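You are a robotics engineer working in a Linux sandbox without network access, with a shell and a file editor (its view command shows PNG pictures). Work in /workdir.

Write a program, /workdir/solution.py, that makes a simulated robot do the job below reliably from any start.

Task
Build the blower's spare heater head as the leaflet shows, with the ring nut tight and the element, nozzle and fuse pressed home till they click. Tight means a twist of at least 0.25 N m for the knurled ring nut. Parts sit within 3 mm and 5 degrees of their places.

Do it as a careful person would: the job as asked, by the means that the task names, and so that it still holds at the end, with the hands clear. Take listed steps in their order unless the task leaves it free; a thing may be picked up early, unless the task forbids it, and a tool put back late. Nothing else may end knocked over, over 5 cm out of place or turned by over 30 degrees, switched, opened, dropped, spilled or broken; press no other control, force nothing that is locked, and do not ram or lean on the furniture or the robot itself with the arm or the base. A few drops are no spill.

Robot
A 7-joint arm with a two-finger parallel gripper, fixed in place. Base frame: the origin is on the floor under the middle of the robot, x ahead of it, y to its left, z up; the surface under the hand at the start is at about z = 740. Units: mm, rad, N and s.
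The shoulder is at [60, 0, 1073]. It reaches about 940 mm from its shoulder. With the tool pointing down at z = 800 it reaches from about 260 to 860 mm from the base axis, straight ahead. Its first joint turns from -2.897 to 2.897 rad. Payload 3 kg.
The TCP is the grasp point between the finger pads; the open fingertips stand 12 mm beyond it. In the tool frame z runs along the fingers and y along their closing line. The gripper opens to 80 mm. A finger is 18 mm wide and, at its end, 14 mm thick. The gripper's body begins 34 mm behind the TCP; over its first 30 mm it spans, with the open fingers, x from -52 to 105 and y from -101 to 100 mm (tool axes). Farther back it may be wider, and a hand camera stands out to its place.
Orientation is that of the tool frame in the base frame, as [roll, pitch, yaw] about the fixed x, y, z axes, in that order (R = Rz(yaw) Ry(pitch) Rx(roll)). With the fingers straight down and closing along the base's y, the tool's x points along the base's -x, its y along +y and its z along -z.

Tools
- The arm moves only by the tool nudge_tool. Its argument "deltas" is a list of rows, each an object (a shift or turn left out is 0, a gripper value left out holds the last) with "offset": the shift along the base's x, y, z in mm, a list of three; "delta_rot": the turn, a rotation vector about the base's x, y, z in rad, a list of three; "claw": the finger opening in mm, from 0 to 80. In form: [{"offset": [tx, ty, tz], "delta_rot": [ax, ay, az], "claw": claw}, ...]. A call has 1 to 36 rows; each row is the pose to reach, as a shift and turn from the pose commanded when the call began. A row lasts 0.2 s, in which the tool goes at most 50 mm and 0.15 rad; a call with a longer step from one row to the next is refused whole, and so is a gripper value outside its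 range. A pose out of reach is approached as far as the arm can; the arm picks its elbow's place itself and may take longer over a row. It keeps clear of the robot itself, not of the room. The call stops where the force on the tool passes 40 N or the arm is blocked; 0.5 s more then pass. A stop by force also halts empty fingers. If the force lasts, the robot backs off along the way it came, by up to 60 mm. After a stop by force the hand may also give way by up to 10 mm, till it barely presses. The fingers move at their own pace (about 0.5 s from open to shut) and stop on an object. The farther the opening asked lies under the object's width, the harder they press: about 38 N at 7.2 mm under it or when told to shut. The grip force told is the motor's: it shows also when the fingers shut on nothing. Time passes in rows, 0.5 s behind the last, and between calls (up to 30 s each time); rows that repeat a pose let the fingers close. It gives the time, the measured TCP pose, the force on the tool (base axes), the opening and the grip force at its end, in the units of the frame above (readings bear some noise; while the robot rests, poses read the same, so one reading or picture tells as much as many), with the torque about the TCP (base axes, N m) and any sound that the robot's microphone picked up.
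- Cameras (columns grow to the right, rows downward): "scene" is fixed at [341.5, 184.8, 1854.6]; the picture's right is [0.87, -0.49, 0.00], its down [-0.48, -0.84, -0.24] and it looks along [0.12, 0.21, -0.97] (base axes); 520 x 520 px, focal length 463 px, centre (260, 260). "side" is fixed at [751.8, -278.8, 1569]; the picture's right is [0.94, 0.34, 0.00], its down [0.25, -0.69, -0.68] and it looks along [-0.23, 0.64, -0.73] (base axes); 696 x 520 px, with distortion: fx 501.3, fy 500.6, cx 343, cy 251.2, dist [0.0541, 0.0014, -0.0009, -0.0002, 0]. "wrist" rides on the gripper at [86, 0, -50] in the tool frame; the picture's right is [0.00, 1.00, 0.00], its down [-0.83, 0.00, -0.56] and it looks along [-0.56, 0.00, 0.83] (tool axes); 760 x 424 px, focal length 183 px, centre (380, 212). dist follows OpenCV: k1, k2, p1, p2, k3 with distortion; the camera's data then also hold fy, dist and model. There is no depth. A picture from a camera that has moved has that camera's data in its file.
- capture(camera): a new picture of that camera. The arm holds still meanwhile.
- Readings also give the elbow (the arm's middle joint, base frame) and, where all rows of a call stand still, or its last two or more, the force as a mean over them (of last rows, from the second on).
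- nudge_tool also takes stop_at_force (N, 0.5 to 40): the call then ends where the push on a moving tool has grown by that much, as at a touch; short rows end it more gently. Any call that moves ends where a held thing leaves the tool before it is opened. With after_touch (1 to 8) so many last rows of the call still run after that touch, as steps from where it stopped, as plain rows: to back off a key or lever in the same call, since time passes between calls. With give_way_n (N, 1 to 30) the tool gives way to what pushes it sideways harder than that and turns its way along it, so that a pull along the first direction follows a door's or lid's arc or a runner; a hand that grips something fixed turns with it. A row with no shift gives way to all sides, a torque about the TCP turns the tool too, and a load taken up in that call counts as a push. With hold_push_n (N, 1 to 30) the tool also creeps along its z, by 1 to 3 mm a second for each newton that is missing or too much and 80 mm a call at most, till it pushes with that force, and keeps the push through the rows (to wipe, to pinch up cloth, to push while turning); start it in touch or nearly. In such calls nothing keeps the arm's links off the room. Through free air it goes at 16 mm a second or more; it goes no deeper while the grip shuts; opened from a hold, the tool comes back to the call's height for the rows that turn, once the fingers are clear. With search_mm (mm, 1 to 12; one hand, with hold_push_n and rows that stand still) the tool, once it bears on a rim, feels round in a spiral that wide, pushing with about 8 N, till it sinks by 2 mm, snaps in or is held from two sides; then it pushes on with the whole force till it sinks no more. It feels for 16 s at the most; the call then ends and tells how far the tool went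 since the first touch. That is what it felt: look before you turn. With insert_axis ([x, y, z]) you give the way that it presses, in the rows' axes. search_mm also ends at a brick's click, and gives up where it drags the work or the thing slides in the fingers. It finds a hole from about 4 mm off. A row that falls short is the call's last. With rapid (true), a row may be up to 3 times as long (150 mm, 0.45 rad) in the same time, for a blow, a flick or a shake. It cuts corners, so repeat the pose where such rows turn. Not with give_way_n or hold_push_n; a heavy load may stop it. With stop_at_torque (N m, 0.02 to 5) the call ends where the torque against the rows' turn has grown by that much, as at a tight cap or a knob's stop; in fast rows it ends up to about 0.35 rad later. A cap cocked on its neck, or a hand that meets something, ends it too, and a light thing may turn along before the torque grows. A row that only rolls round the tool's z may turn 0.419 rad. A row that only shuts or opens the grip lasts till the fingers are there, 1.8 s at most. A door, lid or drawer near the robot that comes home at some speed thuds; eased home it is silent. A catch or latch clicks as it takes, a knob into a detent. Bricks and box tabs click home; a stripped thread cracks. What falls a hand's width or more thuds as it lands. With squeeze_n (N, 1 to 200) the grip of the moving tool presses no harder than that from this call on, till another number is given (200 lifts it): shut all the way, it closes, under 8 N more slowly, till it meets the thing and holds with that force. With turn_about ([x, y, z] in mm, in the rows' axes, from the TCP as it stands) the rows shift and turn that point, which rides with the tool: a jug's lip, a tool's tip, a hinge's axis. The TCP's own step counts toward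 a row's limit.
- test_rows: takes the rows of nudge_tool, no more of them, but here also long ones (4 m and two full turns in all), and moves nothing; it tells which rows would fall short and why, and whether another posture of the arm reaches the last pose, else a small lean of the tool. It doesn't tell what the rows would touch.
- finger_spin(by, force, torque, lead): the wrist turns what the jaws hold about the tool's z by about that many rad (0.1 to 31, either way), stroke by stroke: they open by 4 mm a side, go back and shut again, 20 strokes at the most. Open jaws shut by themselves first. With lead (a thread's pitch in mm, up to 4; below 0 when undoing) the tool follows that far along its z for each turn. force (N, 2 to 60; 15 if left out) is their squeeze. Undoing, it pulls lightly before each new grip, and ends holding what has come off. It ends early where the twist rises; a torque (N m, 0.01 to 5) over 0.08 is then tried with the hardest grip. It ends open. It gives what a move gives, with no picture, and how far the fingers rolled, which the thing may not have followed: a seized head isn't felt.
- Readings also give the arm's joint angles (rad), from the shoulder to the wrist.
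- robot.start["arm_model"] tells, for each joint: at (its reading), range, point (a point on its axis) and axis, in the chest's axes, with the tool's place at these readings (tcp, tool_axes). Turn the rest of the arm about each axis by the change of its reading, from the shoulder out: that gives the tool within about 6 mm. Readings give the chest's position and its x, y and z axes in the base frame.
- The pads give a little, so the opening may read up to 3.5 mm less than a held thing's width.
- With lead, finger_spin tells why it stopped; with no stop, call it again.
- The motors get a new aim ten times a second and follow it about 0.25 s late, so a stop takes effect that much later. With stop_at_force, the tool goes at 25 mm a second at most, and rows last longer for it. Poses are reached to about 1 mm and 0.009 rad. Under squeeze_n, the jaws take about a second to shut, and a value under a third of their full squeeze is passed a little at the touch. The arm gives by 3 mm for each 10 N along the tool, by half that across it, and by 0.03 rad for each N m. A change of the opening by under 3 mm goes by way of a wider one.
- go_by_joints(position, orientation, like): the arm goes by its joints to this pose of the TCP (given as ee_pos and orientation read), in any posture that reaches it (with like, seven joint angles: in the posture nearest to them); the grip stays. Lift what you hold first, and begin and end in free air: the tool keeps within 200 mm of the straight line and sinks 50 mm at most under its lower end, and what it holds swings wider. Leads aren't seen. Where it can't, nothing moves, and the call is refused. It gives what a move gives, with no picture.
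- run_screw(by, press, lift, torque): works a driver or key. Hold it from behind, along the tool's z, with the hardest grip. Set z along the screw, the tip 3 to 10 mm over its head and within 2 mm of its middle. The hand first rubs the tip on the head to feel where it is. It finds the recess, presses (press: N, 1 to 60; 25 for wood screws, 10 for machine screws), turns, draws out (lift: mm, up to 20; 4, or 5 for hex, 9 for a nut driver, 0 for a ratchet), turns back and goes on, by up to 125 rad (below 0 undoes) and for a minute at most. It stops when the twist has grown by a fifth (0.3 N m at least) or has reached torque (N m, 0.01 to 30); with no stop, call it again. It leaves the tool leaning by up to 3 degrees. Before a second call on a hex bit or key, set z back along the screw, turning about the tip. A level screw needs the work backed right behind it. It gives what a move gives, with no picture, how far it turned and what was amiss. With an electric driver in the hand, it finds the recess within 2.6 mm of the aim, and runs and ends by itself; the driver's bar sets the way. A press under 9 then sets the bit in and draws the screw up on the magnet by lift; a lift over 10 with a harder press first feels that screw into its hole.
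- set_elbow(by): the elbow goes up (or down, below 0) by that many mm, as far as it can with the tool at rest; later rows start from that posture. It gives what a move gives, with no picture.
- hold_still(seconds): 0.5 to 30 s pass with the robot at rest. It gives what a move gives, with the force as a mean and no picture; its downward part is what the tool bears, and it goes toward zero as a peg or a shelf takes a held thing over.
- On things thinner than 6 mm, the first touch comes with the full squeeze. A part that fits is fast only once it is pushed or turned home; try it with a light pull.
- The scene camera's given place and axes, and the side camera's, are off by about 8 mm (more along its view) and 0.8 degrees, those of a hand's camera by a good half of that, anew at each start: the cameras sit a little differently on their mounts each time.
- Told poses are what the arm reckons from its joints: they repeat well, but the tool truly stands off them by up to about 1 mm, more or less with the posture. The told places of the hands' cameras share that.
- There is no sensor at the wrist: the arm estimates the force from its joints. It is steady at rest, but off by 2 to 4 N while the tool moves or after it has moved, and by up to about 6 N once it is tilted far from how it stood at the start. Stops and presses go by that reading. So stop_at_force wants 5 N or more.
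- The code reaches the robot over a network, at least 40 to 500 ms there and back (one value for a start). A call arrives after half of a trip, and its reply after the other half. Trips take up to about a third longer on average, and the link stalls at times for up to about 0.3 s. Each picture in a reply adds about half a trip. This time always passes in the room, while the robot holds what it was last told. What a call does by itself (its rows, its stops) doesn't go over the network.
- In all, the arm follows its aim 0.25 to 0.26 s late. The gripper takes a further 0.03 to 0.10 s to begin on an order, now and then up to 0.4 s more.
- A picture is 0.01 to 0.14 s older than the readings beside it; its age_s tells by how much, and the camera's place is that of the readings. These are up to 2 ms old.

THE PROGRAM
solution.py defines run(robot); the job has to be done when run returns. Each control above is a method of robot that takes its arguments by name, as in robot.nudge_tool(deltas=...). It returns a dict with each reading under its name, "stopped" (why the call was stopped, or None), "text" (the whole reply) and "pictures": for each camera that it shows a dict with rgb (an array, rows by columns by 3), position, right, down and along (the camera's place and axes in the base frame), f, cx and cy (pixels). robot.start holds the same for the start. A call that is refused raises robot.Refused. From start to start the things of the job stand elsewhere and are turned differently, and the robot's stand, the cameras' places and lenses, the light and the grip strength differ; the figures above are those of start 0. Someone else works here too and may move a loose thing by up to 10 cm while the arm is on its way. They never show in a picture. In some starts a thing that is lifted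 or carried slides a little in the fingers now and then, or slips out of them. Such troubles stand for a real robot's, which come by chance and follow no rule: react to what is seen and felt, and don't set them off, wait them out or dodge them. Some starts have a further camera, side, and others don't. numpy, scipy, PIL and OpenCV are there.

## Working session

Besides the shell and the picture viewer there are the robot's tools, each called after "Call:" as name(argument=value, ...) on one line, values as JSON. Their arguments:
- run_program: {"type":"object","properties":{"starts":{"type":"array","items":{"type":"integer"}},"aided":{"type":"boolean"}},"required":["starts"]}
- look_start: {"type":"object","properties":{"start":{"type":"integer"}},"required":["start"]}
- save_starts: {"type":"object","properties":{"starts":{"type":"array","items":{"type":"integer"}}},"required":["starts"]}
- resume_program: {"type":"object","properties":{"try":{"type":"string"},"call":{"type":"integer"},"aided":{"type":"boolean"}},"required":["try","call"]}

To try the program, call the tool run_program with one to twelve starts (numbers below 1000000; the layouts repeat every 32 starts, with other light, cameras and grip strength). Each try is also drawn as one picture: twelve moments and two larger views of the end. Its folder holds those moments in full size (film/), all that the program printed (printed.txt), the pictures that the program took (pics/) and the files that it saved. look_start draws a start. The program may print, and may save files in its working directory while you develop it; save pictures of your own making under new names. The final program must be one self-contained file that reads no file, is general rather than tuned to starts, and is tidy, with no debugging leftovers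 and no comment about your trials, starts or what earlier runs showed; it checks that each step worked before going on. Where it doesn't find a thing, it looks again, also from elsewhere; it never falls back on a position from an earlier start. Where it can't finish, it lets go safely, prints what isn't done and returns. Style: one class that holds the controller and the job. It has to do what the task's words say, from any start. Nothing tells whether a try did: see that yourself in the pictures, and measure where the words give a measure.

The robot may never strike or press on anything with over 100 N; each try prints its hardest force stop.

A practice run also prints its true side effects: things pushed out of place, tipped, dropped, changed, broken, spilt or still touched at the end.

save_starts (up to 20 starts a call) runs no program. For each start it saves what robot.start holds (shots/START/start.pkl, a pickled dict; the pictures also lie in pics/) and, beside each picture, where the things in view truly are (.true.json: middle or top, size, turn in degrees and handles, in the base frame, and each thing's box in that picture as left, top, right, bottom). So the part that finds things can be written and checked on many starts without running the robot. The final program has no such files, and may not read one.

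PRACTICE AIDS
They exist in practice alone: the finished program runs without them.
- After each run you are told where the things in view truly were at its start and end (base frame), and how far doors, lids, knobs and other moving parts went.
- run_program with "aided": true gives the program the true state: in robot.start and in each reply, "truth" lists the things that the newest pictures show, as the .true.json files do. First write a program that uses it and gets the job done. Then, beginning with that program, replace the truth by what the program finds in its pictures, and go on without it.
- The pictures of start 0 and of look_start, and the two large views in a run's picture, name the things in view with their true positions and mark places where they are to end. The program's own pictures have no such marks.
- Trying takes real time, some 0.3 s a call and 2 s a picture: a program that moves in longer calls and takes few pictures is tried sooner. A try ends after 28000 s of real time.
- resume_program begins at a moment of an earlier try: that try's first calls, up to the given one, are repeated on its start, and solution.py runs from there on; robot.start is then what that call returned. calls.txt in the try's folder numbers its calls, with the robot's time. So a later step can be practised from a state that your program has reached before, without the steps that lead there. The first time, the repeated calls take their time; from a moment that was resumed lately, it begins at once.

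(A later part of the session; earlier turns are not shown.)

```bash
cd /workdir && cat src/f_control.py src/g_look.py
```

```text
# ---------------------------------------------------------------- the controller and the job

class Trouble(Exception):
    """A step can't be finished."""


class HeaterHead:
    """Moves the arm, keeps track of the things on the table and builds the heater head."""

    def __init__(self, robot):
        self.robot = robot
        self.arm = make_arm(robot.start)
        self.snaps = self.pops = 0                  # how often a part was heard to click home, or to come loose
        self.note(robot.start)
        self.aim, self.doubt = self.tool, 0.3       # the commanded pose, and its variance
        self.opening = self.width
        first = make_view(robot.start["pictures"]["wrist"])
        self.mount = compose(inverse(self.tool), pose(first.o, first.A))
        self.out_of_reach = []                      # tool poses to which no way was found
        self.table = None
        self.things = {}                            # name: pose of its foot
        self.last_seen = {}                         # name: where a thing was before it went missing
        self.missed = {}                            # name: where a single look last failed to show a thing
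        self.fitted, self.done = [], []             # the parts on the housing, and the steps that are finished
        self.held = self.grip = None                # the part in the hand and its pose in the tool frame
        self.grip_view = self.grip_width = None     # the picture and the opening when that pose was last measured

    # ---- readings and plain moves

    def note(self, reply):
        self.tool = pose(reply["ee_pos"], Rotation.from_euler("xyz", reply["orientation"]).as_matrix())
        self.joints = np.array(reply["joint angles"], float)
        self.force = np.array(reply["wrist_force"], float)
        self.torque = np.array(reply["ft_torque"], float)
        self.width = reply["width"]
        return self.listen(reply)

    def listen(self, reply):
        for line in reply["text"].splitlines():
            if line.startswith("heard"):
                self.snaps += line.count("snap")
                self.pops += line.count("pop")
        return reply

    def send(self, poses, opening=None, free=True, **options):
        """Goes through tool poses; False if the arm was stopped. `free`: nothing bears on the tool."""
        for first in range(0, len(poses), 36):
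            part = poses[first:first + 36]
            rows = [{"offset": (goal.p - self.aim.p).tolist(),
                     "delta_rot": rot_vector(goal.R @ self.aim.R.T).tolist()} for goal in part]
            if opening is not None:
                self.opening = opening
                rows = [dict(row, claw=float(opening)) for row in rows]
            reply = self.note(self.robot.nudge_tool(deltas=rows, **options))
            if reply["stopped"] or "out of reach" in reply["text"]:
                self.resume_from([self.aim] + part, "row's line" in reply["text"])
                return False
            self.aim = part[-1]
        if free:
            gain = self.doubt / (self.doubt + 0.25)
            self.doubt = self.doubt * (1 - gain) + 0.004
            self.aim = between(self.aim, self.tool, gain)
        return True

    def resume_from(self, path, on_path):
        """Works out where a stopped call has left the commanded pose."""
        self.aim = self.tool
        if on_path:
            self.aim = min((between(a, b, t) for a, b in zip(path, path[1:]) for t in np.linspace(0, 1, 11)),
                           key=lambda place: gap(place, self.tool))
        self.doubt += 0.2 if on_path else 1.0

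    def line(self, goal, step=30.0, **options):
        """A straight move at `step` mm a row."""
        count = int(np.ceil(max(np.linalg.norm(goal.p - self.aim.p) / step,
                                np.linalg.norm(rot_vector(goal.R @ self.aim.R.T)) / 0.1, 1)))
        return self.send([between(self.aim, goal, k / count) for k in range(1, count + 1)] + [goal], **options)

    def shift(self, by, step=30.0, **options):
        return self.line(pose(self.aim.p + by, self.aim.R), step, **options)

    def set_fingers(self, opening, **options):
        self.send([self.aim], opening, free=False, **options)

    def rest(self, seconds=0.5):
        self.note(self.robot.hold_still(seconds=seconds))

    # ---- keeping clear

    def solids(self, skip=()):
        return [solid for name, frame in self.things.items() if name not in skip
                for solid in placed(frame, SHAPES[name].solids)]

    def obstacles(self, skip=()):
        """The table, the walls and shelf round it, the robot's base and the things that are known."""
        deep, wide = TABLE_HALF
        room = [block([0, 0, -50], [deep, wide, 50]), block([deep + 494, 0, 0], [500, 3000, 3000]),
                block([0, wide + 494, 0], [3000, 500, 3000]), block([300, -wide - 560, 0], [600, 500, 3000])]
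        if "leaflet" not in self.things:
            room.append(block([0, 0, 0], [deep, wide, 265]))
        return placed(self.table, room) + [column(self.arm.shoulder, 130, 600, 1183)] + self.solids(skip)

    def room(self, p, R, q, solids, opening=None, load=None):
        """Clearance of the hand, its load and the arm from the solids, for many poses."""
        points = hand_points(self.width if opening is None else opening)
        if load is not None:
            points = np.vstack([points, load])
        return np.minimum(clearance(solids, p[:, None] + points @ R.swapaxes(1, 2)),
                          clearance(solids, arm_spheres(self.arm, q), self.arm.radii))

    def load(self):
        return None if self.held is None else SHAPES[self.held].skin @ self.grip.R.T + self.grip.p

    def follow(self, p, R, first):
        """The postures that the arm would take along a path, or None if it can't follow it."""
        q, track = first[None], []
        for k in range(len(p)):
            q, miss = solve_arm(self.arm, q, p[k:k + 1], R[k:k + 1], rounds=3)
            if miss[0] > 3:
                return None
            track.append(q[0])
        return np.array(track)

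    def routes(self, goal, other_way):
        """Ways to the goal as rows of poses: up, round the robot and down; the shortest first.

        With `other_way` the hand twists the other way round.
        """
        ends = np.array([to_polar(self.arm, end.p, end.R) for end in (self.aim, goal)])
        ends[1, 5] -= 2 * np.pi * np.sign(ends[1, 5] - ends[0, 5]) * other_way
        found = {}
        for height, radius, lean in itertools.product(
                (0, 860, 920, 980, 1040, 1100, 1150), (1000, 700, 580, 450), (1, 0)):
            raised = ends.copy()
            raised[:, 2] = np.maximum(ends[:, 2], height)
            drawn = raised * [1, 1, 1, lean, lean, 1]
            drawn[:, 1] = np.clip(ends[:, 1], 330, radius)
            for corners in ([raised[0], drawn[0], drawn[1], raised[1]], [drawn[0], drawn[1]]):
                corners = np.array([ends[0], *corners, ends[1]])
                legs = np.diff(corners, axis=0)
                far = np.maximum(corners[1:, 1], corners[:-1, 1])
                counts = np.ceil(np.maximum(
                    np.linalg.norm([legs[:, 0] * far, legs[:, 1], legs[:, 2]], axis=0) / 36,
                    (np.abs(legs[:, 0] + legs[:, 5]) + np.linalg.norm(legs[:, 3:5], axis=1)
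                     + np.abs(legs[:, 0]) * np.linalg.norm(ends[:, 3:5], axis=1).max()) / 0.135) - 1e-6)
                rows = [a + leg * min(k / n, 1) for a, leg, n in zip(corners, legs, counts.astype(int)) if n
                        for k in range(1, n + 2)]
                rows = np.array(rows or [ends[1]])
                found[rows.round(2).tobytes()] = rows
        return [from_polar(self.arm, rows) for rows in sorted(found.values(), key=len)]

    def plan_route(self, goal, opening=None, other_way=False):
        """The shortest route that keeps well clear, else the clearest; None if all of them touch."""
        solids, best, best_lack = self.obstacles(), None, 20.0
        opening = max(self.width, opening or 0)
        for p, R in self.routes(goal, other_way):
            p, R = np.vstack([self.aim.p, p]), np.concatenate([self.aim.R[None], R])
            q = self.follow(p, R, self.joints)
            if q is None:
                continue
            room = self.room(p, R, q, solids, opening, self.load())
            run = np.r_[0, np.cumsum(np.linalg.norm(np.diff(p, axis=0), axis=1))]
            wanted = np.minimum(26, np.minimum(room[0] + 0.1 * run, room[-1] + 0.1 * (run[-1] - run)) - 1)
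            lack = (wanted - room).max() + 10 * max(0.0, min(0.08, *joint_room(self.arm, q[[0, -1]]))
                                                    - joint_room(self.arm, q).min())
            if lack < best_lack and room.min() > min(5, room[0] - 1, room[-1] - 1):
                best, best_lack = [pose(*row) for row in zip(p[1:], R[1:])], lack
                if lack <= 0:
                    break
        return best

    def travel(self, goal, opening=None):
        """Goes to a pose through free air; False if there is no way or the arm was stopped."""
        self.centre_elbow()
        route = self.plan_route(goal, opening)
        if route is None and self.change_posture(goal):
            route = self.plan_route(goal, opening)
        route = route or self.plan_route(goal, opening, other_way=True)
        if route is None:
            self.out_of_reach.append(goal)
        if route is None or not self.send(route, opening):
            return False
        self.centre_elbow()
        return gap(self.tool, goal) < 6

    def swing_joints(self, goal, q, margin):
        """Goes by the joints into the posture q at the goal, if the sweep keeps that far from everything."""
        swept = np.linspace(self.joints, q, 30)
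        if self.room(*tool_poses(self.arm, swept), swept, self.obstacles(), load=self.load()).min() < margin:
            return False
        try:
            reply = self.robot.go_by_joints(position=goal.p.tolist(), like=q.tolist(),
                                            orientation=Rotation.from_matrix(goal.R).as_euler("xyz").tolist())
        except self.robot.Refused:
            return False
        self.note(reply)
        self.resume_from([goal, goal], not reply["stopped"])
        return not reply["stopped"]

    def centre_elbow(self):
        """Brings an elbow that has drifted aside back into the upright plane, for which all moves are planned."""
        q = self.joints.copy()
        if abs(q[2]) > 0.22:
            if abs(q[2]) > np.pi / 2:
                q[:3] = wrap(q[0] + np.pi), -q[1], wrap(q[2] + np.pi)
            q, slack = settle_arm(self.arm, q[None], self.aim.p[None], self.aim.R[None], 24)
            if slack[0] > 0.03:
                self.swing_joints(self.aim, q[0], 12)

    def change_posture(self, goal):
        """Rises and swings the joints into the posture from which rows can reach the goal."""
        q, slack = postures(self.arm, goal.p[None], goal.R[None])
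        ends = np.array([to_polar(self.arm, end.p, end.R) for end in (goal, self.aim)])
        for radius, height in ((600, 1060), (520, 1130)) if slack[0] > 0 else ():
            raised = ends.copy()
            raised[:, 1], raised[:, 2] = radius, height
            there, here = (pose(*from_polar(self.arm, end)) for end in raised)
            wanted = self.follow(*from_polar(self.arm, np.linspace(ends[0], raised[0], 12)), q[0])
            route = wanted is not None and self.plan_route(here)
            if route and self.send(route) and self.swing_joints(there, wanted[-1], 30):
                return True
        return False

    # ---- looking

    def glance(self):
        """A picture from the hand camera, with the arm at rest."""
        self.rest()
        view = make_view(self.listen(self.robot.capture(camera="wrist"))["pictures"]["wrist"])
        load = [piece @ self.grip.R.T + self.grip.p for piece in SHAPES[self.held].pieces] if self.held else []
        view.tool, view.free = self.tool, hand_mask(view, self.mount, self.width, load)
        mount_camera([view], self.mount)
        view.tone = table_tone(view, self.table_points(20.0))
        return view

    def measure_grip(self, view):
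        """Sees how the held part sits in the fingers, where it may have slid down."""
        thing, down = SHAPES[self.held], -UP @ self.tool.R * [1, 0, 1]
        own = Record(o=self.mount.p, A=self.mount.R, K=view.K, soft=view.soft, free=hand_mask(view, self.mount, self.width))

        def attempt(guess, shift, turn):
            spread = np.array([shift, 0.1, shift, 0.002, turn, 1e-5])
            return fit_outline(thing, guess, [own], spread, pivot=pose(np.zeros(3)))

        found = attempt(self.grip, 0.5, 0.008)
        part = (own.free > 0) & (cv2.dilate(view.free, np.ones((5, 5))) == 0)
        narrowed = self.width < self.grip_width - 2.5
        if narrowed or self.grip_view is None or likeness(self.grip_view, view, part) < 0.76:
            slid = max((attempt(pose(self.grip.p + way * down, self.grip.R), 2.5, 0.004)
                        for way in np.arange(3, min(thing.length, 40), 6)), key=lambda other: other.support)
            plain = slid.support > max(1.4 * found.support, 0.42) and slid.count > 29
            if (narrowed or plain) and (slid.frame.p - self.grip.p) @ down > 0:
                found = attempt(slid.frame, 1.0, 0.008)
        if found.support > SEEN:
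            self.grip, self.grip_view, self.grip_width = found.frame, view, self.width

    def holds(self, name):
        return -7 < self.width - FITTINGS[name].width < 2.5

    def loaded(self):
        return self.width > 3

    def on_table(self, point, margin):
        return (np.abs((point - self.table.p) @ self.table.R)[:2] < TABLE_HALF - margin).all()

    def table_points(self, cell):
        return plan_points(self.table.p, yaw_of(self.table), TABLE_HALF - 10, cell)

    def look_at(self, spot, height, side, slant, opening=None):
        """A picture of a spot from about that height over it, with the camera toward `side` + pi."""
        options = grid(side + np.linspace(-np.pi, np.pi, 16, endpoint=False), (-0.25, 0.0, 0.25, 0.5),
                       (0, 30, 70, 140), (0, 70, 150))
        R = np.array([tool_axes(a, lean) for a, lean, _, _ in options])
        inward = unit(at_height(self.arm.shoulder, spot[2]) - spot)
        eye = spot + (height + options[:, 2:3]) * UP - slant * height * heading(options[:, 0]) + options[:, 3:] * inward
        p = eye - R @ self.mount.p
        q, slack = postures(self.arm, p, R)
        room = self.room(p, R, q, self.obstacles(), load=self.load())
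        seen = np.einsum("ni,nij->nj", spot - eye, R @ self.mount.R)
        below = np.arctan2(seen[:, 1], seen[:, 2])
        cost = (np.abs(options[:, 0] - side) + options[:, 2] / 70 + options[:, 3] / 100
                + 2 * np.abs(below + 0.15) + 3 * np.maximum(0.3 - slack, 0))
        cost[(room < 20) | (slack < 0.08) | (np.abs(below + 0.2) > 0.4)] = np.inf
        for k in np.argsort(cost)[:4]:
            if np.isfinite(cost[k]) and self.travel(pose(p[k], R[k]), opening):
                return self.glance()
        return None

    def bearing(self, point):
        d = point - self.arm.shoulder
        return np.arctan2(d[1], d[0])

    def first_look(self):
        """Finds the table roughly in the pictures taken at the start."""
        views = [make_view(picture) for picture in self.robot.start["pictures"].values()]
        ahead = plan_points(self.arm.shoulder, 0.0, 850, 12.0)
        ahead = ahead[(np.abs(np.linalg.norm(ahead - at_height(self.arm.shoulder, TABLE_Z), axis=2) - 600) < 250)
                      & (ahead[..., 0] > 100)]
        for name, view in zip(self.robot.start["pictures"], views):
            if name == "wrist":
                view.free = hand_mask(view, self.mount, self.width)
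            view.tone = table_tone(view, ahead)
        rough = find_table(views, self.tool.p, np.radians(np.arange(-90, 90, 3)), 700, 20.0)
        self.table = find_table(views, rough.p, yaw_of(rough) + np.radians(np.arange(-3, 3.1, 0.5)), 40, 5.0)

    def survey_views(self, opening=None, shift=0.0):
        """Pictures of the whole table from above everything that stands on it."""
        across = np.array([-390, -130, 130, 390]) * -np.sign((self.tool.p - self.table.p) @ self.table.R[:, 1] + 0.1)
        views = []
        for x, y, twist in [(-200, y, 0.5) for y in across] + [(20, y, 2.5) for y in across[::-1]]:
            spot = self.table.p + self.table.R @ [x - shift, y + shift, 0]
            views.append(self.look_at(spot, 350, self.bearing(spot) + twist, 0.1, opening))
        return [view for view in views if view is not None]

    # ---- knowing where things are

    def fit(self, name, frame, views, spread, pivot=None):
        return fit_outline(SHAPES[name], frame, views, np.array(spread, float), self.solids([name]), pivot)

    def fit_freely(self, name, frame, views, slack=3.0):
        """Fits a loose thing; one that turns out to stand straight or lie flat is fitted again as such."""
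        if name not in FITTINGS:
            return self.fit(name, frame, views, [slack, slack, 0.5, 1e-4, 1e-4, 0.01 * slack])
        thing = SHAPES[name]
        found = self.fit(name, frame, views, [slack] * 3 + [slack * np.clip(1.2 / thing.length, 0.02, 0.07)] * 3)
        if tilt_of(found.frame) < (0.8 if self.threaded(name, found.frame) else 0.09):
            straight = pose(found.frame.p + thing.length / 2 * (found.frame.R[:, 2] - UP), rot_z(yaw_of(frame)))
            found = self.fit(name, straight, views, [1, 1, 1, 0.001, 0.001, 1e-5])
        elif abs(found.frame.R[2, 2]) < 0.15:
            axis = found.frame.R[:, 2]
            level = unit(axis * [1, 1, 0])
            flat = pose(found.frame.p + thing.length / 2 * (axis - level), rot(swing(axis, level)) @ found.frame.R)
            flat = self.fit(name, flat, views, [1, 1, 1, 1e-4, 1e-4, 0.02])
            found = flat if flat.support > found.support - 0.04 else found
        floor = self.seat(name).p[2] if self.on_stack(name, found.frame) else TABLE_Z
        sunk = floor - found.frame.p[2] - (thing.skin @ found.frame.R[2]).min()
        trust = np.clip(1.2 - sunk / 12, 0.5, 1) * coat_match(thing, found.frame, views, self.solids([name]))
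        found.support, found.least = trust * found.support, trust * found.least
        return found

    def guesses(self, name, frame):
        """Poses near the given one that a thing may have instead: higher, lower, turned, tipped, end for end."""
        def about(point, turn, lift=0.0):
            return pose(point + rot(turn) @ (frame.p - point) + lift * UP, rot(turn) @ frame.R)

        if name not in FITTINGS:
            return [about(frame.p + frame.R @ TOWER, turn * UP) for turn in (-0.13, -0.06, 0.06, 0.13)]
        length, fallen = SHAPES[name].length, name in self.last_seen
        middle, level = frame.p + frame.R[:, 2] * length / 2, unit(np.cross(UP, frame.R[:, 2]))
        highest = FITTINGS[name].mouth - FITTINGS[name].seat.p[2] if self.on_stack(name, frame) else 0
        found = [lifted(frame, z) for z in (-7, *np.arange(7, highest + 8, 7))]
        if length < 60:
            found += [about(middle, turn) for turn in ring(0.35, 0, 6)]
            found += [pose(frame.p + by, frame.R) for by in ring(9, 0, 5)]
        if abs(frame.R[2, 2]) < 0.8:
            found += [about(middle, yaw * UP) for yaw in (-0.25, 0.25)]
            found += [about(middle, pitch * level, lift + abs(pitch) * length / 2)
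                      for pitch, lift in grid((-0.5, -0.25, 0.25, 0.5), (-8, 6))]
            found += [about(middle + by * frame.R[:, 2], np.pi * unit(np.cross(level, frame.R[:, 2]))) for by in (-3, 3)]
        elif fallen and length > 60:
            found += [about(frame.p, turn) for turn in ring(0.2, 0, 6)]
        if abs(frame.R[2, 2]) > 0.3:
            found.append(pose(middle - length / 2 * UP, rot_z(yaw_of(frame))))
        return found

    def fit_thoroughly(self, name, frame, views):
        """Fits a loose thing from many first guesses, and again from the best of them while that helps."""
        best = self.fit_freely(name, frame, views)
        for _ in range(3):
            before = best
            best = max([best] + [self.fit_freely(name, guess, views) for guess in self.guesses(name, frame)],
                       key=lambda found: found.support)
            frame = best.frame
            if best.support < before.support + 0.03:
                break
        if name in self.last_seen and name in ("nut", "guard", "nozzle", "fuse") and abs(frame.R[2, 2]) > 0.8:
            flipped = self.fit_freely(name, upended(name, frame), views)
            if flipped.support > best.support + 0.02 * frame.R[2, 2]:
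                best = flipped
        return best

    def put(self, name, frame):
        """Notes a thing's pose; what is fitted goes along with the housing."""
        if name == "housing" and name in self.things:
            motion = compose(frame, inverse(self.things[name]))
            self.things.update({part: compose(motion, self.things[part]) for part in self.fitted})
        self.things[name] = frame

    def middle(self, name):
        frame = self.things[name]
        return frame.p + frame.R @ SHAPES[name].core.mean(0)

    def scan(self, views, points, lost=()):
        """Checks the known things against the views and looks on the grid for those that are missing."""
        def nearest(frame):
            return sorted(views, key=lambda view: np.linalg.norm(view.o - frame.p))[:6]

        missing = []
        for name in SHAPES:
            if name == self.held or name in self.fitted:
                continue
            if name in lost or name not in self.things:
                missing.append(name)
            elif name != "leaflet" and np.linalg.norm(points - self.things[name].p, axis=2).min() < 40:
                found = self.fit_freely(name, self.things[name], nearest(self.things[name]), 1.5)
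                if found.count > len(SHAPES[name].edges) and found.support < SEEN:
                    missing.append(name)
        layer = make_layers(views, points)
        while missing:
            name, stack = missing[0], self.fitted * (missing[0] == "housing")
            solids = [Record(**{**vars(s), "half": s.half + 4 * (other == "leaflet")})
                      for other in self.things if other not in missing + stack
                      for s in placed(self.things[other], SHAPES[other].solids)]
            options = propose(SHAPES[name], layer, points, (0, 9) if name in FITTINGS else (0,), solids,
                              5 if name in FITTINGS else 3)
            if name == "element" and "element board" in self.things:
                stand = compose(self.things["element board"], ELEMENT_STAND)
                options = [(1.3, stand)] + [option for option in options if np.linalg.norm(option[1].p - stand.p) > 15]
            if name in self.last_seen and name == self.next_part() and "housing" in self.things:
                options.append((1.0, self.resting(name)))
            if name in self.things and name != "housing":
                self.last_seen[name] = self.things.pop(name).p
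            best, merit = None, 0.15
            for score, frame in options:
                found = self.fit_freely(name, frame, nearest(frame))
                if found.support > SEEN and min(score, 1.3) * found.support > merit:
                    best, merit = found.frame, min(score, 1.3) * found.support
            if best is not None:
                self.put(name, self.fit_thoroughly(name, best, nearest(best)).frame)
            missing.pop(0)

    def survey(self):
        """Looks over the whole table, sets the hand camera right and finds the things."""
        views = self.survey_views(80.0)
        if len(views) < 4:
            raise Trouble("the table can't be looked over")
        self.mount = calibrate(views, self.mount, self.table_points(1.5))
        for view in views:
            view.free = hand_mask(view, self.mount, self.width)
        self.table = find_table(views, self.table.p, yaw_of(self.table) + np.radians(np.arange(-2, 2.1, 0.5)), 30, 4.0)
        self.scan(views, self.table_points(3.0))
        for name in SHAPES:
            if name not in self.things and "board" not in name:
                self.search(name)

    def search(self, name):
        """Looks for a thing round its last place, then over the whole table."""
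        spot = self.middle(name) if name in self.things else self.last_seen.get(name)
        for attempt in range(0 if spot is not None else 1, 3):
            if attempt == 0:
                spot = at_height(spot, TABLE_Z)
                views = [self.look_at(spot, 290, self.bearing(spot) + twist, 0.3) for twist in (-0.9, 0.9, 2.7)]
                points = plan_points(spot, yaw_of(self.table), 210, 3.0)
            else:
                views, points = self.survey_views(shift=60.0 * (attempt - 1)), self.table_points(3.0)
            views = [view for view in views if view is not None]
            before = self.things.get(name)
            if len(views) > 1:
                self.scan(views, points, lost=[name])
            if name in self.things and self.things[name] is not before:
                return
        raise Trouble(f"the {name} can't be found")

    def inspect(self, name):
        """Measures a thing from close by and from two sides, searching for it if it isn't there."""
        for _ in range(4):
            if name in self.things:
                spot = self.middle(name)
                twists = sorted((-0.1, 2.0), key=lambda t: abs(t - to_polar(self.arm, self.aim.p, self.aim.R)[5]))
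                height = 175 if name == "housing" else 105 + 0.45 * SHAPES[name].length
                views = [self.look_at(spot, height, self.bearing(spot) + twist, 0.5) for twist in twists]
                views = [view for view in views if view is not None]
                found = views and self.fit_thoroughly(name, self.things[name], views)
                if found and found.least > SEEN:
                    self.put(name, found.frame)
                    return views
            self.search(name)
        raise Trouble(f"the {name} can't be made out")

    def find_pins(self, views):
        """Sees at which end a lying element has its pins and how they are turned; False if they can't be seen."""
        rolls, views = np.arange(60) * np.pi / 60, list(views)
        for _ in range(2):
            frame, found = self.things["element"], []
            views.append(self.look_at(frame.p, 90, np.arctan2(frame.R[1, 2], frame.R[0, 2]), 0.7))
            views = [view for view in views if view is not None]
            for end in frame, self.fit_freely("element", upended("element", frame), views).frame:
                pins = end.p + PINS @ (end.R @ rot_z(rolls)).swapaxes(1, 2)
                solids = self.solids(["element"]) + placed(end, SHAPES["element"].inner[1:])
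                shown = np.array([~hidden(solids, view.o, pins.reshape(-1, 3), 0).reshape(pins.shape[:2]) for view in views])
                votes = np.array([colour_votes(tones_at(view, pins)[0] - view.tone, "brass") for view in views])
                score = ndimage.gaussian_filter1d((votes * shown).sum((0, 2)) / (shown.sum((0, 2)) + 5), 2, mode="wrap")
                found.append((score.max(), score.max() - score.min(), turned(end, rolls[score.argmax()])))
            _, contrast, best = max(found, key=lambda other: other[0])
            self.things["element"] = best if contrast > 0.1 else upended("element", frame)
            if contrast > 0.1 and best.R[:, 2] @ frame.R[:, 2] > 0:
                return True
        return False
```

```bash
cd /workdir && cat src/h_job.py
```

```text
    # ---- choosing grips

    def seat(self, name, height=None):
        """The pose of a part on the housing, at its final height unless another is given."""
        place = FITTINGS[name].seat.p
        return compose(self.things["housing"], pose(place if height is None else at_height(place, height)))

    def resting(self, name):
        """Where a part comes to rest when it is put on: the nut stops at the start of its thread."""
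        return self.seat(name, NUT_REST if name == "nut" else None)

    def next_part(self):
        return next((name for name in FITTINGS if name not in self.fitted), None)

    def on_stack(self, name, frame):
        """Whether a part with that pose is in line with its place on the housing."""
        return "housing" in self.things and np.linalg.norm((frame.p - self.seat(name).p)[:2]) < 9

    def threaded(self, name, frame):
        """Whether a part with that pose is so far down on its place that it can't lean."""
        return self.on_stack(name, frame) and frame.p[2] < self.seat(name, FITTINGS[name].mouth - 10).p[2]

    @staticmethod
    def turns(name):
        """The turns about its axis at which a part fits: the element's two pins allow only two."""
        return np.array([0, np.pi]) if name == "element" else TURNS

    def awkwardness(self, tools, lifts, opening, skip=(), close=()):
        """A cost for working at each tool pose and straight above it; infinite where it can't be done.

        The things named in `close` are measured well, so the hand may come nearer to them, as to the ground.
        """
        if len(tools) > 400:
            return np.concatenate([self.awkwardness(tools[k:k + 400], lifts, opening, skip, close)
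                                   for k in range(0, len(tools), 400)])
        p, R = np.array([tool.p for tool in tools]), np.array([tool.R for tool in tools])
        solids = self.obstacles([*skip, *close])
        ground = [s for s in solids if s.p[2] + s.half[2] < TABLE_Z + 11 and s.R[2, 2] > 0.99]
        rest = [s for s in solids if not any(s is g for g in ground)]
        near = [solid for name in close for solid in placed(self.things[name], SHAPES[name].solids)]
        points = p[:, None] + hand_points(opening) @ R.swapaxes(1, 2)
        room = np.minimum(20 * clearance(ground, points), 10 * clearance(near, points))
        for lift in np.linspace(0, lifts[-1], 2 + int(lifts[-1] // 20)):
            room = np.minimum(room, np.minimum(clearance(rest, points + lift * UP), 10 * clearance(near, points + lift * UP)))
        cost, slack, fit = np.full(len(p), np.inf), np.ones(len(p)), np.flatnonzero(room > 2.5)
        if len(fit):
            q = None
            for lift in lifts:
                q, play = postures(self.arm, p[fit], R[fit]) if q is None else settle_arm(
                    self.arm, q, p[fit] + lift * UP, R[fit], 7)
                slack[fit] = np.minimum(slack[fit], play)
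                room[fit] = np.minimum(room[fit], clearance(solids + near, arm_spheres(self.arm, q), self.arm.radii) - 3)
            twist = to_polar(self.arm, p, R)[:, 5]
            cost = np.maximum(16 - room, 0) ** 2 / 30 + 40 * np.maximum(0.3 - slack, 0) ** 2 + 0.1 * np.abs(twist - 0.9)
            cost[(room <= 2.5) | (slack < 0.04)] = np.inf
        for goal in self.out_of_reach:
            cost += 5 * (np.linalg.norm((p - goal.p)[:, :2], axis=1) < 30) * (np.abs(R - goal.R).max((1, 2)) < 0.3)
        return cost

    def placings(self, name, grip, turns):
        """Tool poses that put a part, so gripped, on the housing at each turn about its axis, and their costs."""
        fitting = FITTINGS[name]
        low = self.seat(name, self.release_height(name, grip))
        tools = [compose(turned(low, turn), inverse(grip)) for turn in turns]
        rise = self.seat(name, fitting.mouth + 25).p[2] - low.p[2]
        return tools, self.awkwardness(tools, (0, rise), fitting.width + 9, close=["housing"] + self.fitted)

    def release_height(self, name, grip):
        """The height at which the hand lets go: the nut slides the last of its way down the guard."""
        if name != "nut":
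            return FITTINGS[name].release
        heights = np.arange(NUT_REST, 197.0)
        hand = (hand_points(FITTINGS[name].width) - grip.p) @ grip.R
        room = clearance(placed(pose(76 * UP), SHAPES["guard"].solids), hand + heights[:, None, None] * UP)
        return heights[min(np.flatnonzero(room < 4).max(initial=0) + 1, len(heights) - 1)]

    def plan_grasp(self, name):
        """The tool pose at which to take the part so that it can also be fitted, or None."""
        best, least = None, np.inf
        for rank, hand in enumerate(FITTINGS[name].hands):
            for frame in self.readings(name) if 0.25 * rank < least else ():
                turns = TURNS + roll_of(frame)
                tools = [compose(turned(frame, turn), hand) for turn in turns]
                cost = self.awkwardness(tools, (0, 60), self.approach_opening(name), skip=[name]) + 0.25 * rank
                if cost.min() < least:
                    fitting = self.placings(name, inverse(hand), turns)[1]
                    cost += np.minimum(fitting, np.roll(fitting, 12)) if name == "element" else fitting.min()
                    if cost.min() < least:
                        best, least = Record(frame=frame, tool=tools[cost.argmin()], cost=cost.min()), cost.min()
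        return best

    def readings(self, name):
        """The poses that describe a part as it lies: the sleeve and the disc are the same either way up."""
        frame = self.things[name]
        return [frame, upended(name, frame)] if name in ("sleeve", "disc") and tilt_of(frame) > 0.8 else [frame]

    def plan_handling(self, name):
        """Any good way to take a part that can't be fitted straight away, so as to set it down better; or None."""
        frame, opening, thing = self.things[name], self.approach_opening(name), SHAPES[name]
        (_, low), (_, high) = thing.waist
        heights = np.linspace(low, high, 3 + int((high - low) // 16))[1:-1]
        options = []
        for lean, height, back in grid(np.radians([0, 20, 35, 50, 70, 90, 110, 130, 155, 180]), heights, (0, 4, 7, 9.7)):
            for R in tool_axes(0.0, lean), tool_axes(0.0, -lean):
                hand = pose(height * UP - back * R[:, 2], R)
                if clearance(thing.solids, (hand.p + hand_points(opening) @ R.T)[None])[0] > 2.5:
                    strain = 0.25 * back + abs(height - thing.length / 2) / 25
                    tools = [compose(turned(frame, turn), hand) for turn in TURNS + roll_of(frame)]
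                    options += [(tool, strain, hand) for tool in tools if tool.R[2, 2] < -0.5 and abs(tool.R[2, 1]) < 0.5]
        cost = self.awkwardness([tool for tool, _, _ in options], (0, 60), opening, skip=[name])
        cost += [strain for _, strain, _ in options]
        best, least, tried = None, np.inf, []
        for k in np.argsort(cost):
            tool, _, hand = options[k]
            if cost[k] < least and len(tried) < 16 and not any(hand is other for other in tried):
                tried.append(hand)
                total = cost[k] + min((rest for rest, _ in self.rests(name, inverse(hand))), default=np.inf)
                if total < least:
                    best, least = Record(frame=frame, tool=tool, cost=total), total
        return best

    def openness(self, name, points):
        """How good level places are for a part: clear of other things and the table's edge, and within easy reach."""
        inside = (TABLE_HALF - np.abs((points - self.table.p) @ self.table.R)[:, :2]).min(1)
        room = np.minimum(clearance(self.solids([name]), (points * [1, 1, 0] + (TABLE_Z + 5) * UP)[:, None], cap=130.0), inside)
        return room - 0.3 * np.abs(np.linalg.norm((points - self.arm.shoulder)[:, :2], axis=1) - 540)

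    def rests(self, name, grip):
        """Tool poses that set a part, so gripped, down on a free spot, as (cost, pose); the best first."""
        points = self.table_points(25.0)[6:-6, 6:-6].reshape(-1, 3)
        merit = self.openness(name, points)
        skin, hand = SHAPES[name].skin @ grip.R.T + grip.p, hand_points(self.approach_opening(name))
        tools, penalties = [], []
        for _ in range(3):
            spot = points[merit.argmax()]
            for (tip, penalty), side in itertools.product(RESTS[name == "element":], TURNS):
                R = tool_axes(side, lean_of(grip) + tip)
                fall = max((skin @ R[2]).min() - (hand @ R[2]).min() + 1, 0)
                if R[2, 2] < 0.2 and fall < 12:
                    tools.append(pose(spot - at_height(skin.mean(0) @ R.T, (skin @ R[2]).min() - fall), R))
                    penalties.append(penalty + 1.5 * fall + (130 - merit.max()) / 25)
            merit[np.linalg.norm(points - spot, axis=1) < 110] = -1000
        cost = self.awkwardness(tools, (0, 60), self.approach_opening(name), skip=[name]) + penalties if tools else []
        return [(cost[k], tools[k]) for k in np.argsort(cost) if np.isfinite(cost[k])]

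    def plan_rest(self):
        """The tool pose at which to set the held part down, if possible so that it can be fitted from there; or None."""
        tools = [tool for _, tool in self.rests(self.held, self.grip)]
        trial = copy.copy(self)
        for tool in tools[:1] + tools[2:40:3]:
            trial.things = {**self.things, self.held: compose(tool, self.grip)}
            if trial.plan_grasp(self.held):
                return tool
        return tools[0] if tools else None

    def plan_shove(self, name):
        """How the shut fingers can get a part out of a tight spot, pushing from behind or rolling it from above."""
        frame, thing, yaw = self.things[name], SHAPES[name], yaw_of(self.table)
        own, core = placed(frame, thing.solids), frame.p + thing.core @ frame.R.T
        above = core[1] + np.arange(0, 120, 0.5)[:, None] * UP
        top = above[np.argmax(clearance(own, above[:, None]) > 0)]
        options = []
        for way in heading(TURNS[::2] + yaw):
            rolls = top[2] < TABLE_Z + 70 and abs(way @ frame.R[:, 2]) < 0.3
            starts = [(top - 6 * way, 30.0, 14.0, 1.0)] if rolls else []
            for target, up in itertools.product(core[:2], (-5, 2, 7)):
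                behind = target - np.arange(0, 100, 2.0)[:, None] * way
                starts.append((behind[np.argmax(clearance(own, behind[:, None]) > 20)] + up * UP, 80.0, 65.0, (up + 5) / 8))
            for tip, run, moved, penalty in starts:
                gain = self.openness(name, core + moved * way).min() - self.openness(name, core).min()
                if not self.in_the_way(name, moved * way) and self.on_table(core[1] + moved * way, 30):
                    options.append(Record(tip=tip, way=way, run=run, moved=moved, cost=penalty - gain / 4))
        hands = np.array([tool_axes(side, lean) for side, lean in grid(TURNS[::2] + yaw, (0, 0.2, -0.2, 0.45, -0.45))])
        edges = -9 * np.sign(hands[:, 2:, 0].round(3)) * hands[:, :, 0]
        best, least = None, np.inf
        for plan in sorted(options, key=lambda other: other.cost):
            plan.rolls = plan.moved < plan.run - 15
            tools = [pose(plan.tip - 12 * R[:, 2] - edge * [plan.rolls, plan.rolls, 1], R) for R, edge in zip(hands, edges)]
            cost = plan.cost + 2 * np.abs(hands[:, 2, 0])
            for part, lifts in ((0, (0, 60)), (0.5, (0,)), (1, (0, 60))):
                live = np.flatnonzero(cost < least)
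                if len(live):
                    cost[live] += self.awkwardness([pose(tools[k].p + part * plan.run * plan.way, tools[k].R) for k in live],
                                                   lifts, 0.0, [name] if part or plan.rolls else []) / 3
            if cost.min() < least:
                best, least, plan.tool = plan, cost.min(), tools[cost.argmin()]
        return best

    @staticmethod
    def approach_opening(name):
        return FITTINGS[name].width + 13.0

    def nut_hold(self, hold, side):
        return compose(pose(self.seat("nut").p, rot_z(side)), hold)

    def plan_strokes(self):
        """How to hold the nut and between which sides of the tower the hand can turn it, or None."""
        sides = self.bearing(self.seat("nut").p) + np.linspace(0.5, 2 * np.pi - 0.5, 76)
        best, merit = None, -np.inf
        for rank, hold in enumerate(NUT_HOLDS):
            tools = [self.nut_hold(hold, side) for side in sides]
            cost = self.awkwardness([lifted(tool, -1) for tool in tools], (0, 65, 130), 78.0, skip=["nut"],
                                    close=["housing", "guard"])
            q, _ = postures(self.arm, np.array([tool.p for tool in tools]), np.array([tool.R for tool in tools]))
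            smooth = np.abs(np.diff(q, axis=0)).max(1) < 0.3
            for low, count in itertools.product(range(len(sides)), range(2, 22)):
                if low + count < len(sides) and smooth[low:low + count].all():
                    value = np.log(count) - 0.45 * cost[low:low + count + 1].max() - 0.15 * rank
                    if value > merit:
                        best, merit = Record(hold=hold, first=sides[low + count], last=sides[low]), value
        return best

    def workability(self, frame):
        """A cost for turning the nut and fitting the fuse if the housing stood at about that pose."""
        trial = copy.copy(self)
        trial.things = {name: place for name, place in self.things.items() if name not in FITTINGS}
        trial.things["housing"], trial.fitted = frame, ["guard", "nut", "nozzle"]
        trial.things["guard"] = trial.seat("guard")
        plan = trial.plan_strokes()
        cost = 20.0 if plan is None else 1 / (plan.first - plan.last)
        trial.things.update({name: trial.seat(name) for name in trial.fitted})
        for turn in (0.1, -0.25):
            trial.put("housing", turned(pose(frame.p + 25 * heading(self.bearing(frame.p)), frame.R), turn))
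            cost += min(10.0, *(trial.placings("fuse", inverse(hand), TURNS)[1].min() for hand in FITTINGS["fuse"].hands[:6]))
        return cost

    def in_the_way(self, name, by):
        """The things that another would push against if it slid that far along the table."""
        frame = self.things[name]
        swept = frame.p + SHAPES[name].skin @ frame.R.T + np.linspace(0, 1, 8)[:, None, None] * by
        rooms = {other: clearance(placed(place, SHAPES[other].solids), swept) for other, place in self.things.items()}
        return [other for other, room in rooms.items() if other != name and room[1:].min() < min(10, room[0] - 0.5)]

    def plan_housing(self):
        """Where to slide the housing so that the hand can work all round it, or None if it will do as it stands."""
        frame, best = self.things["housing"], None
        least = self.workability(frame) - 1
        for way, aside in grid((50, 100, 150), (0, -0.5, 0.5, -1, 1)):
            by = -way * heading(self.bearing(frame.p) + aside)
            blocking = self.in_the_way("housing", by)
            if least > 2 and all(name in FITTINGS and name != "element" for name in blocking) and (
                    self.on_table(frame.p + by, 130)):
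                cost = self.workability(pose(frame.p + by, frame.R)) + len(blocking)
                if cost < least:
                    best, least = frame.p + by, cost
        return best
```

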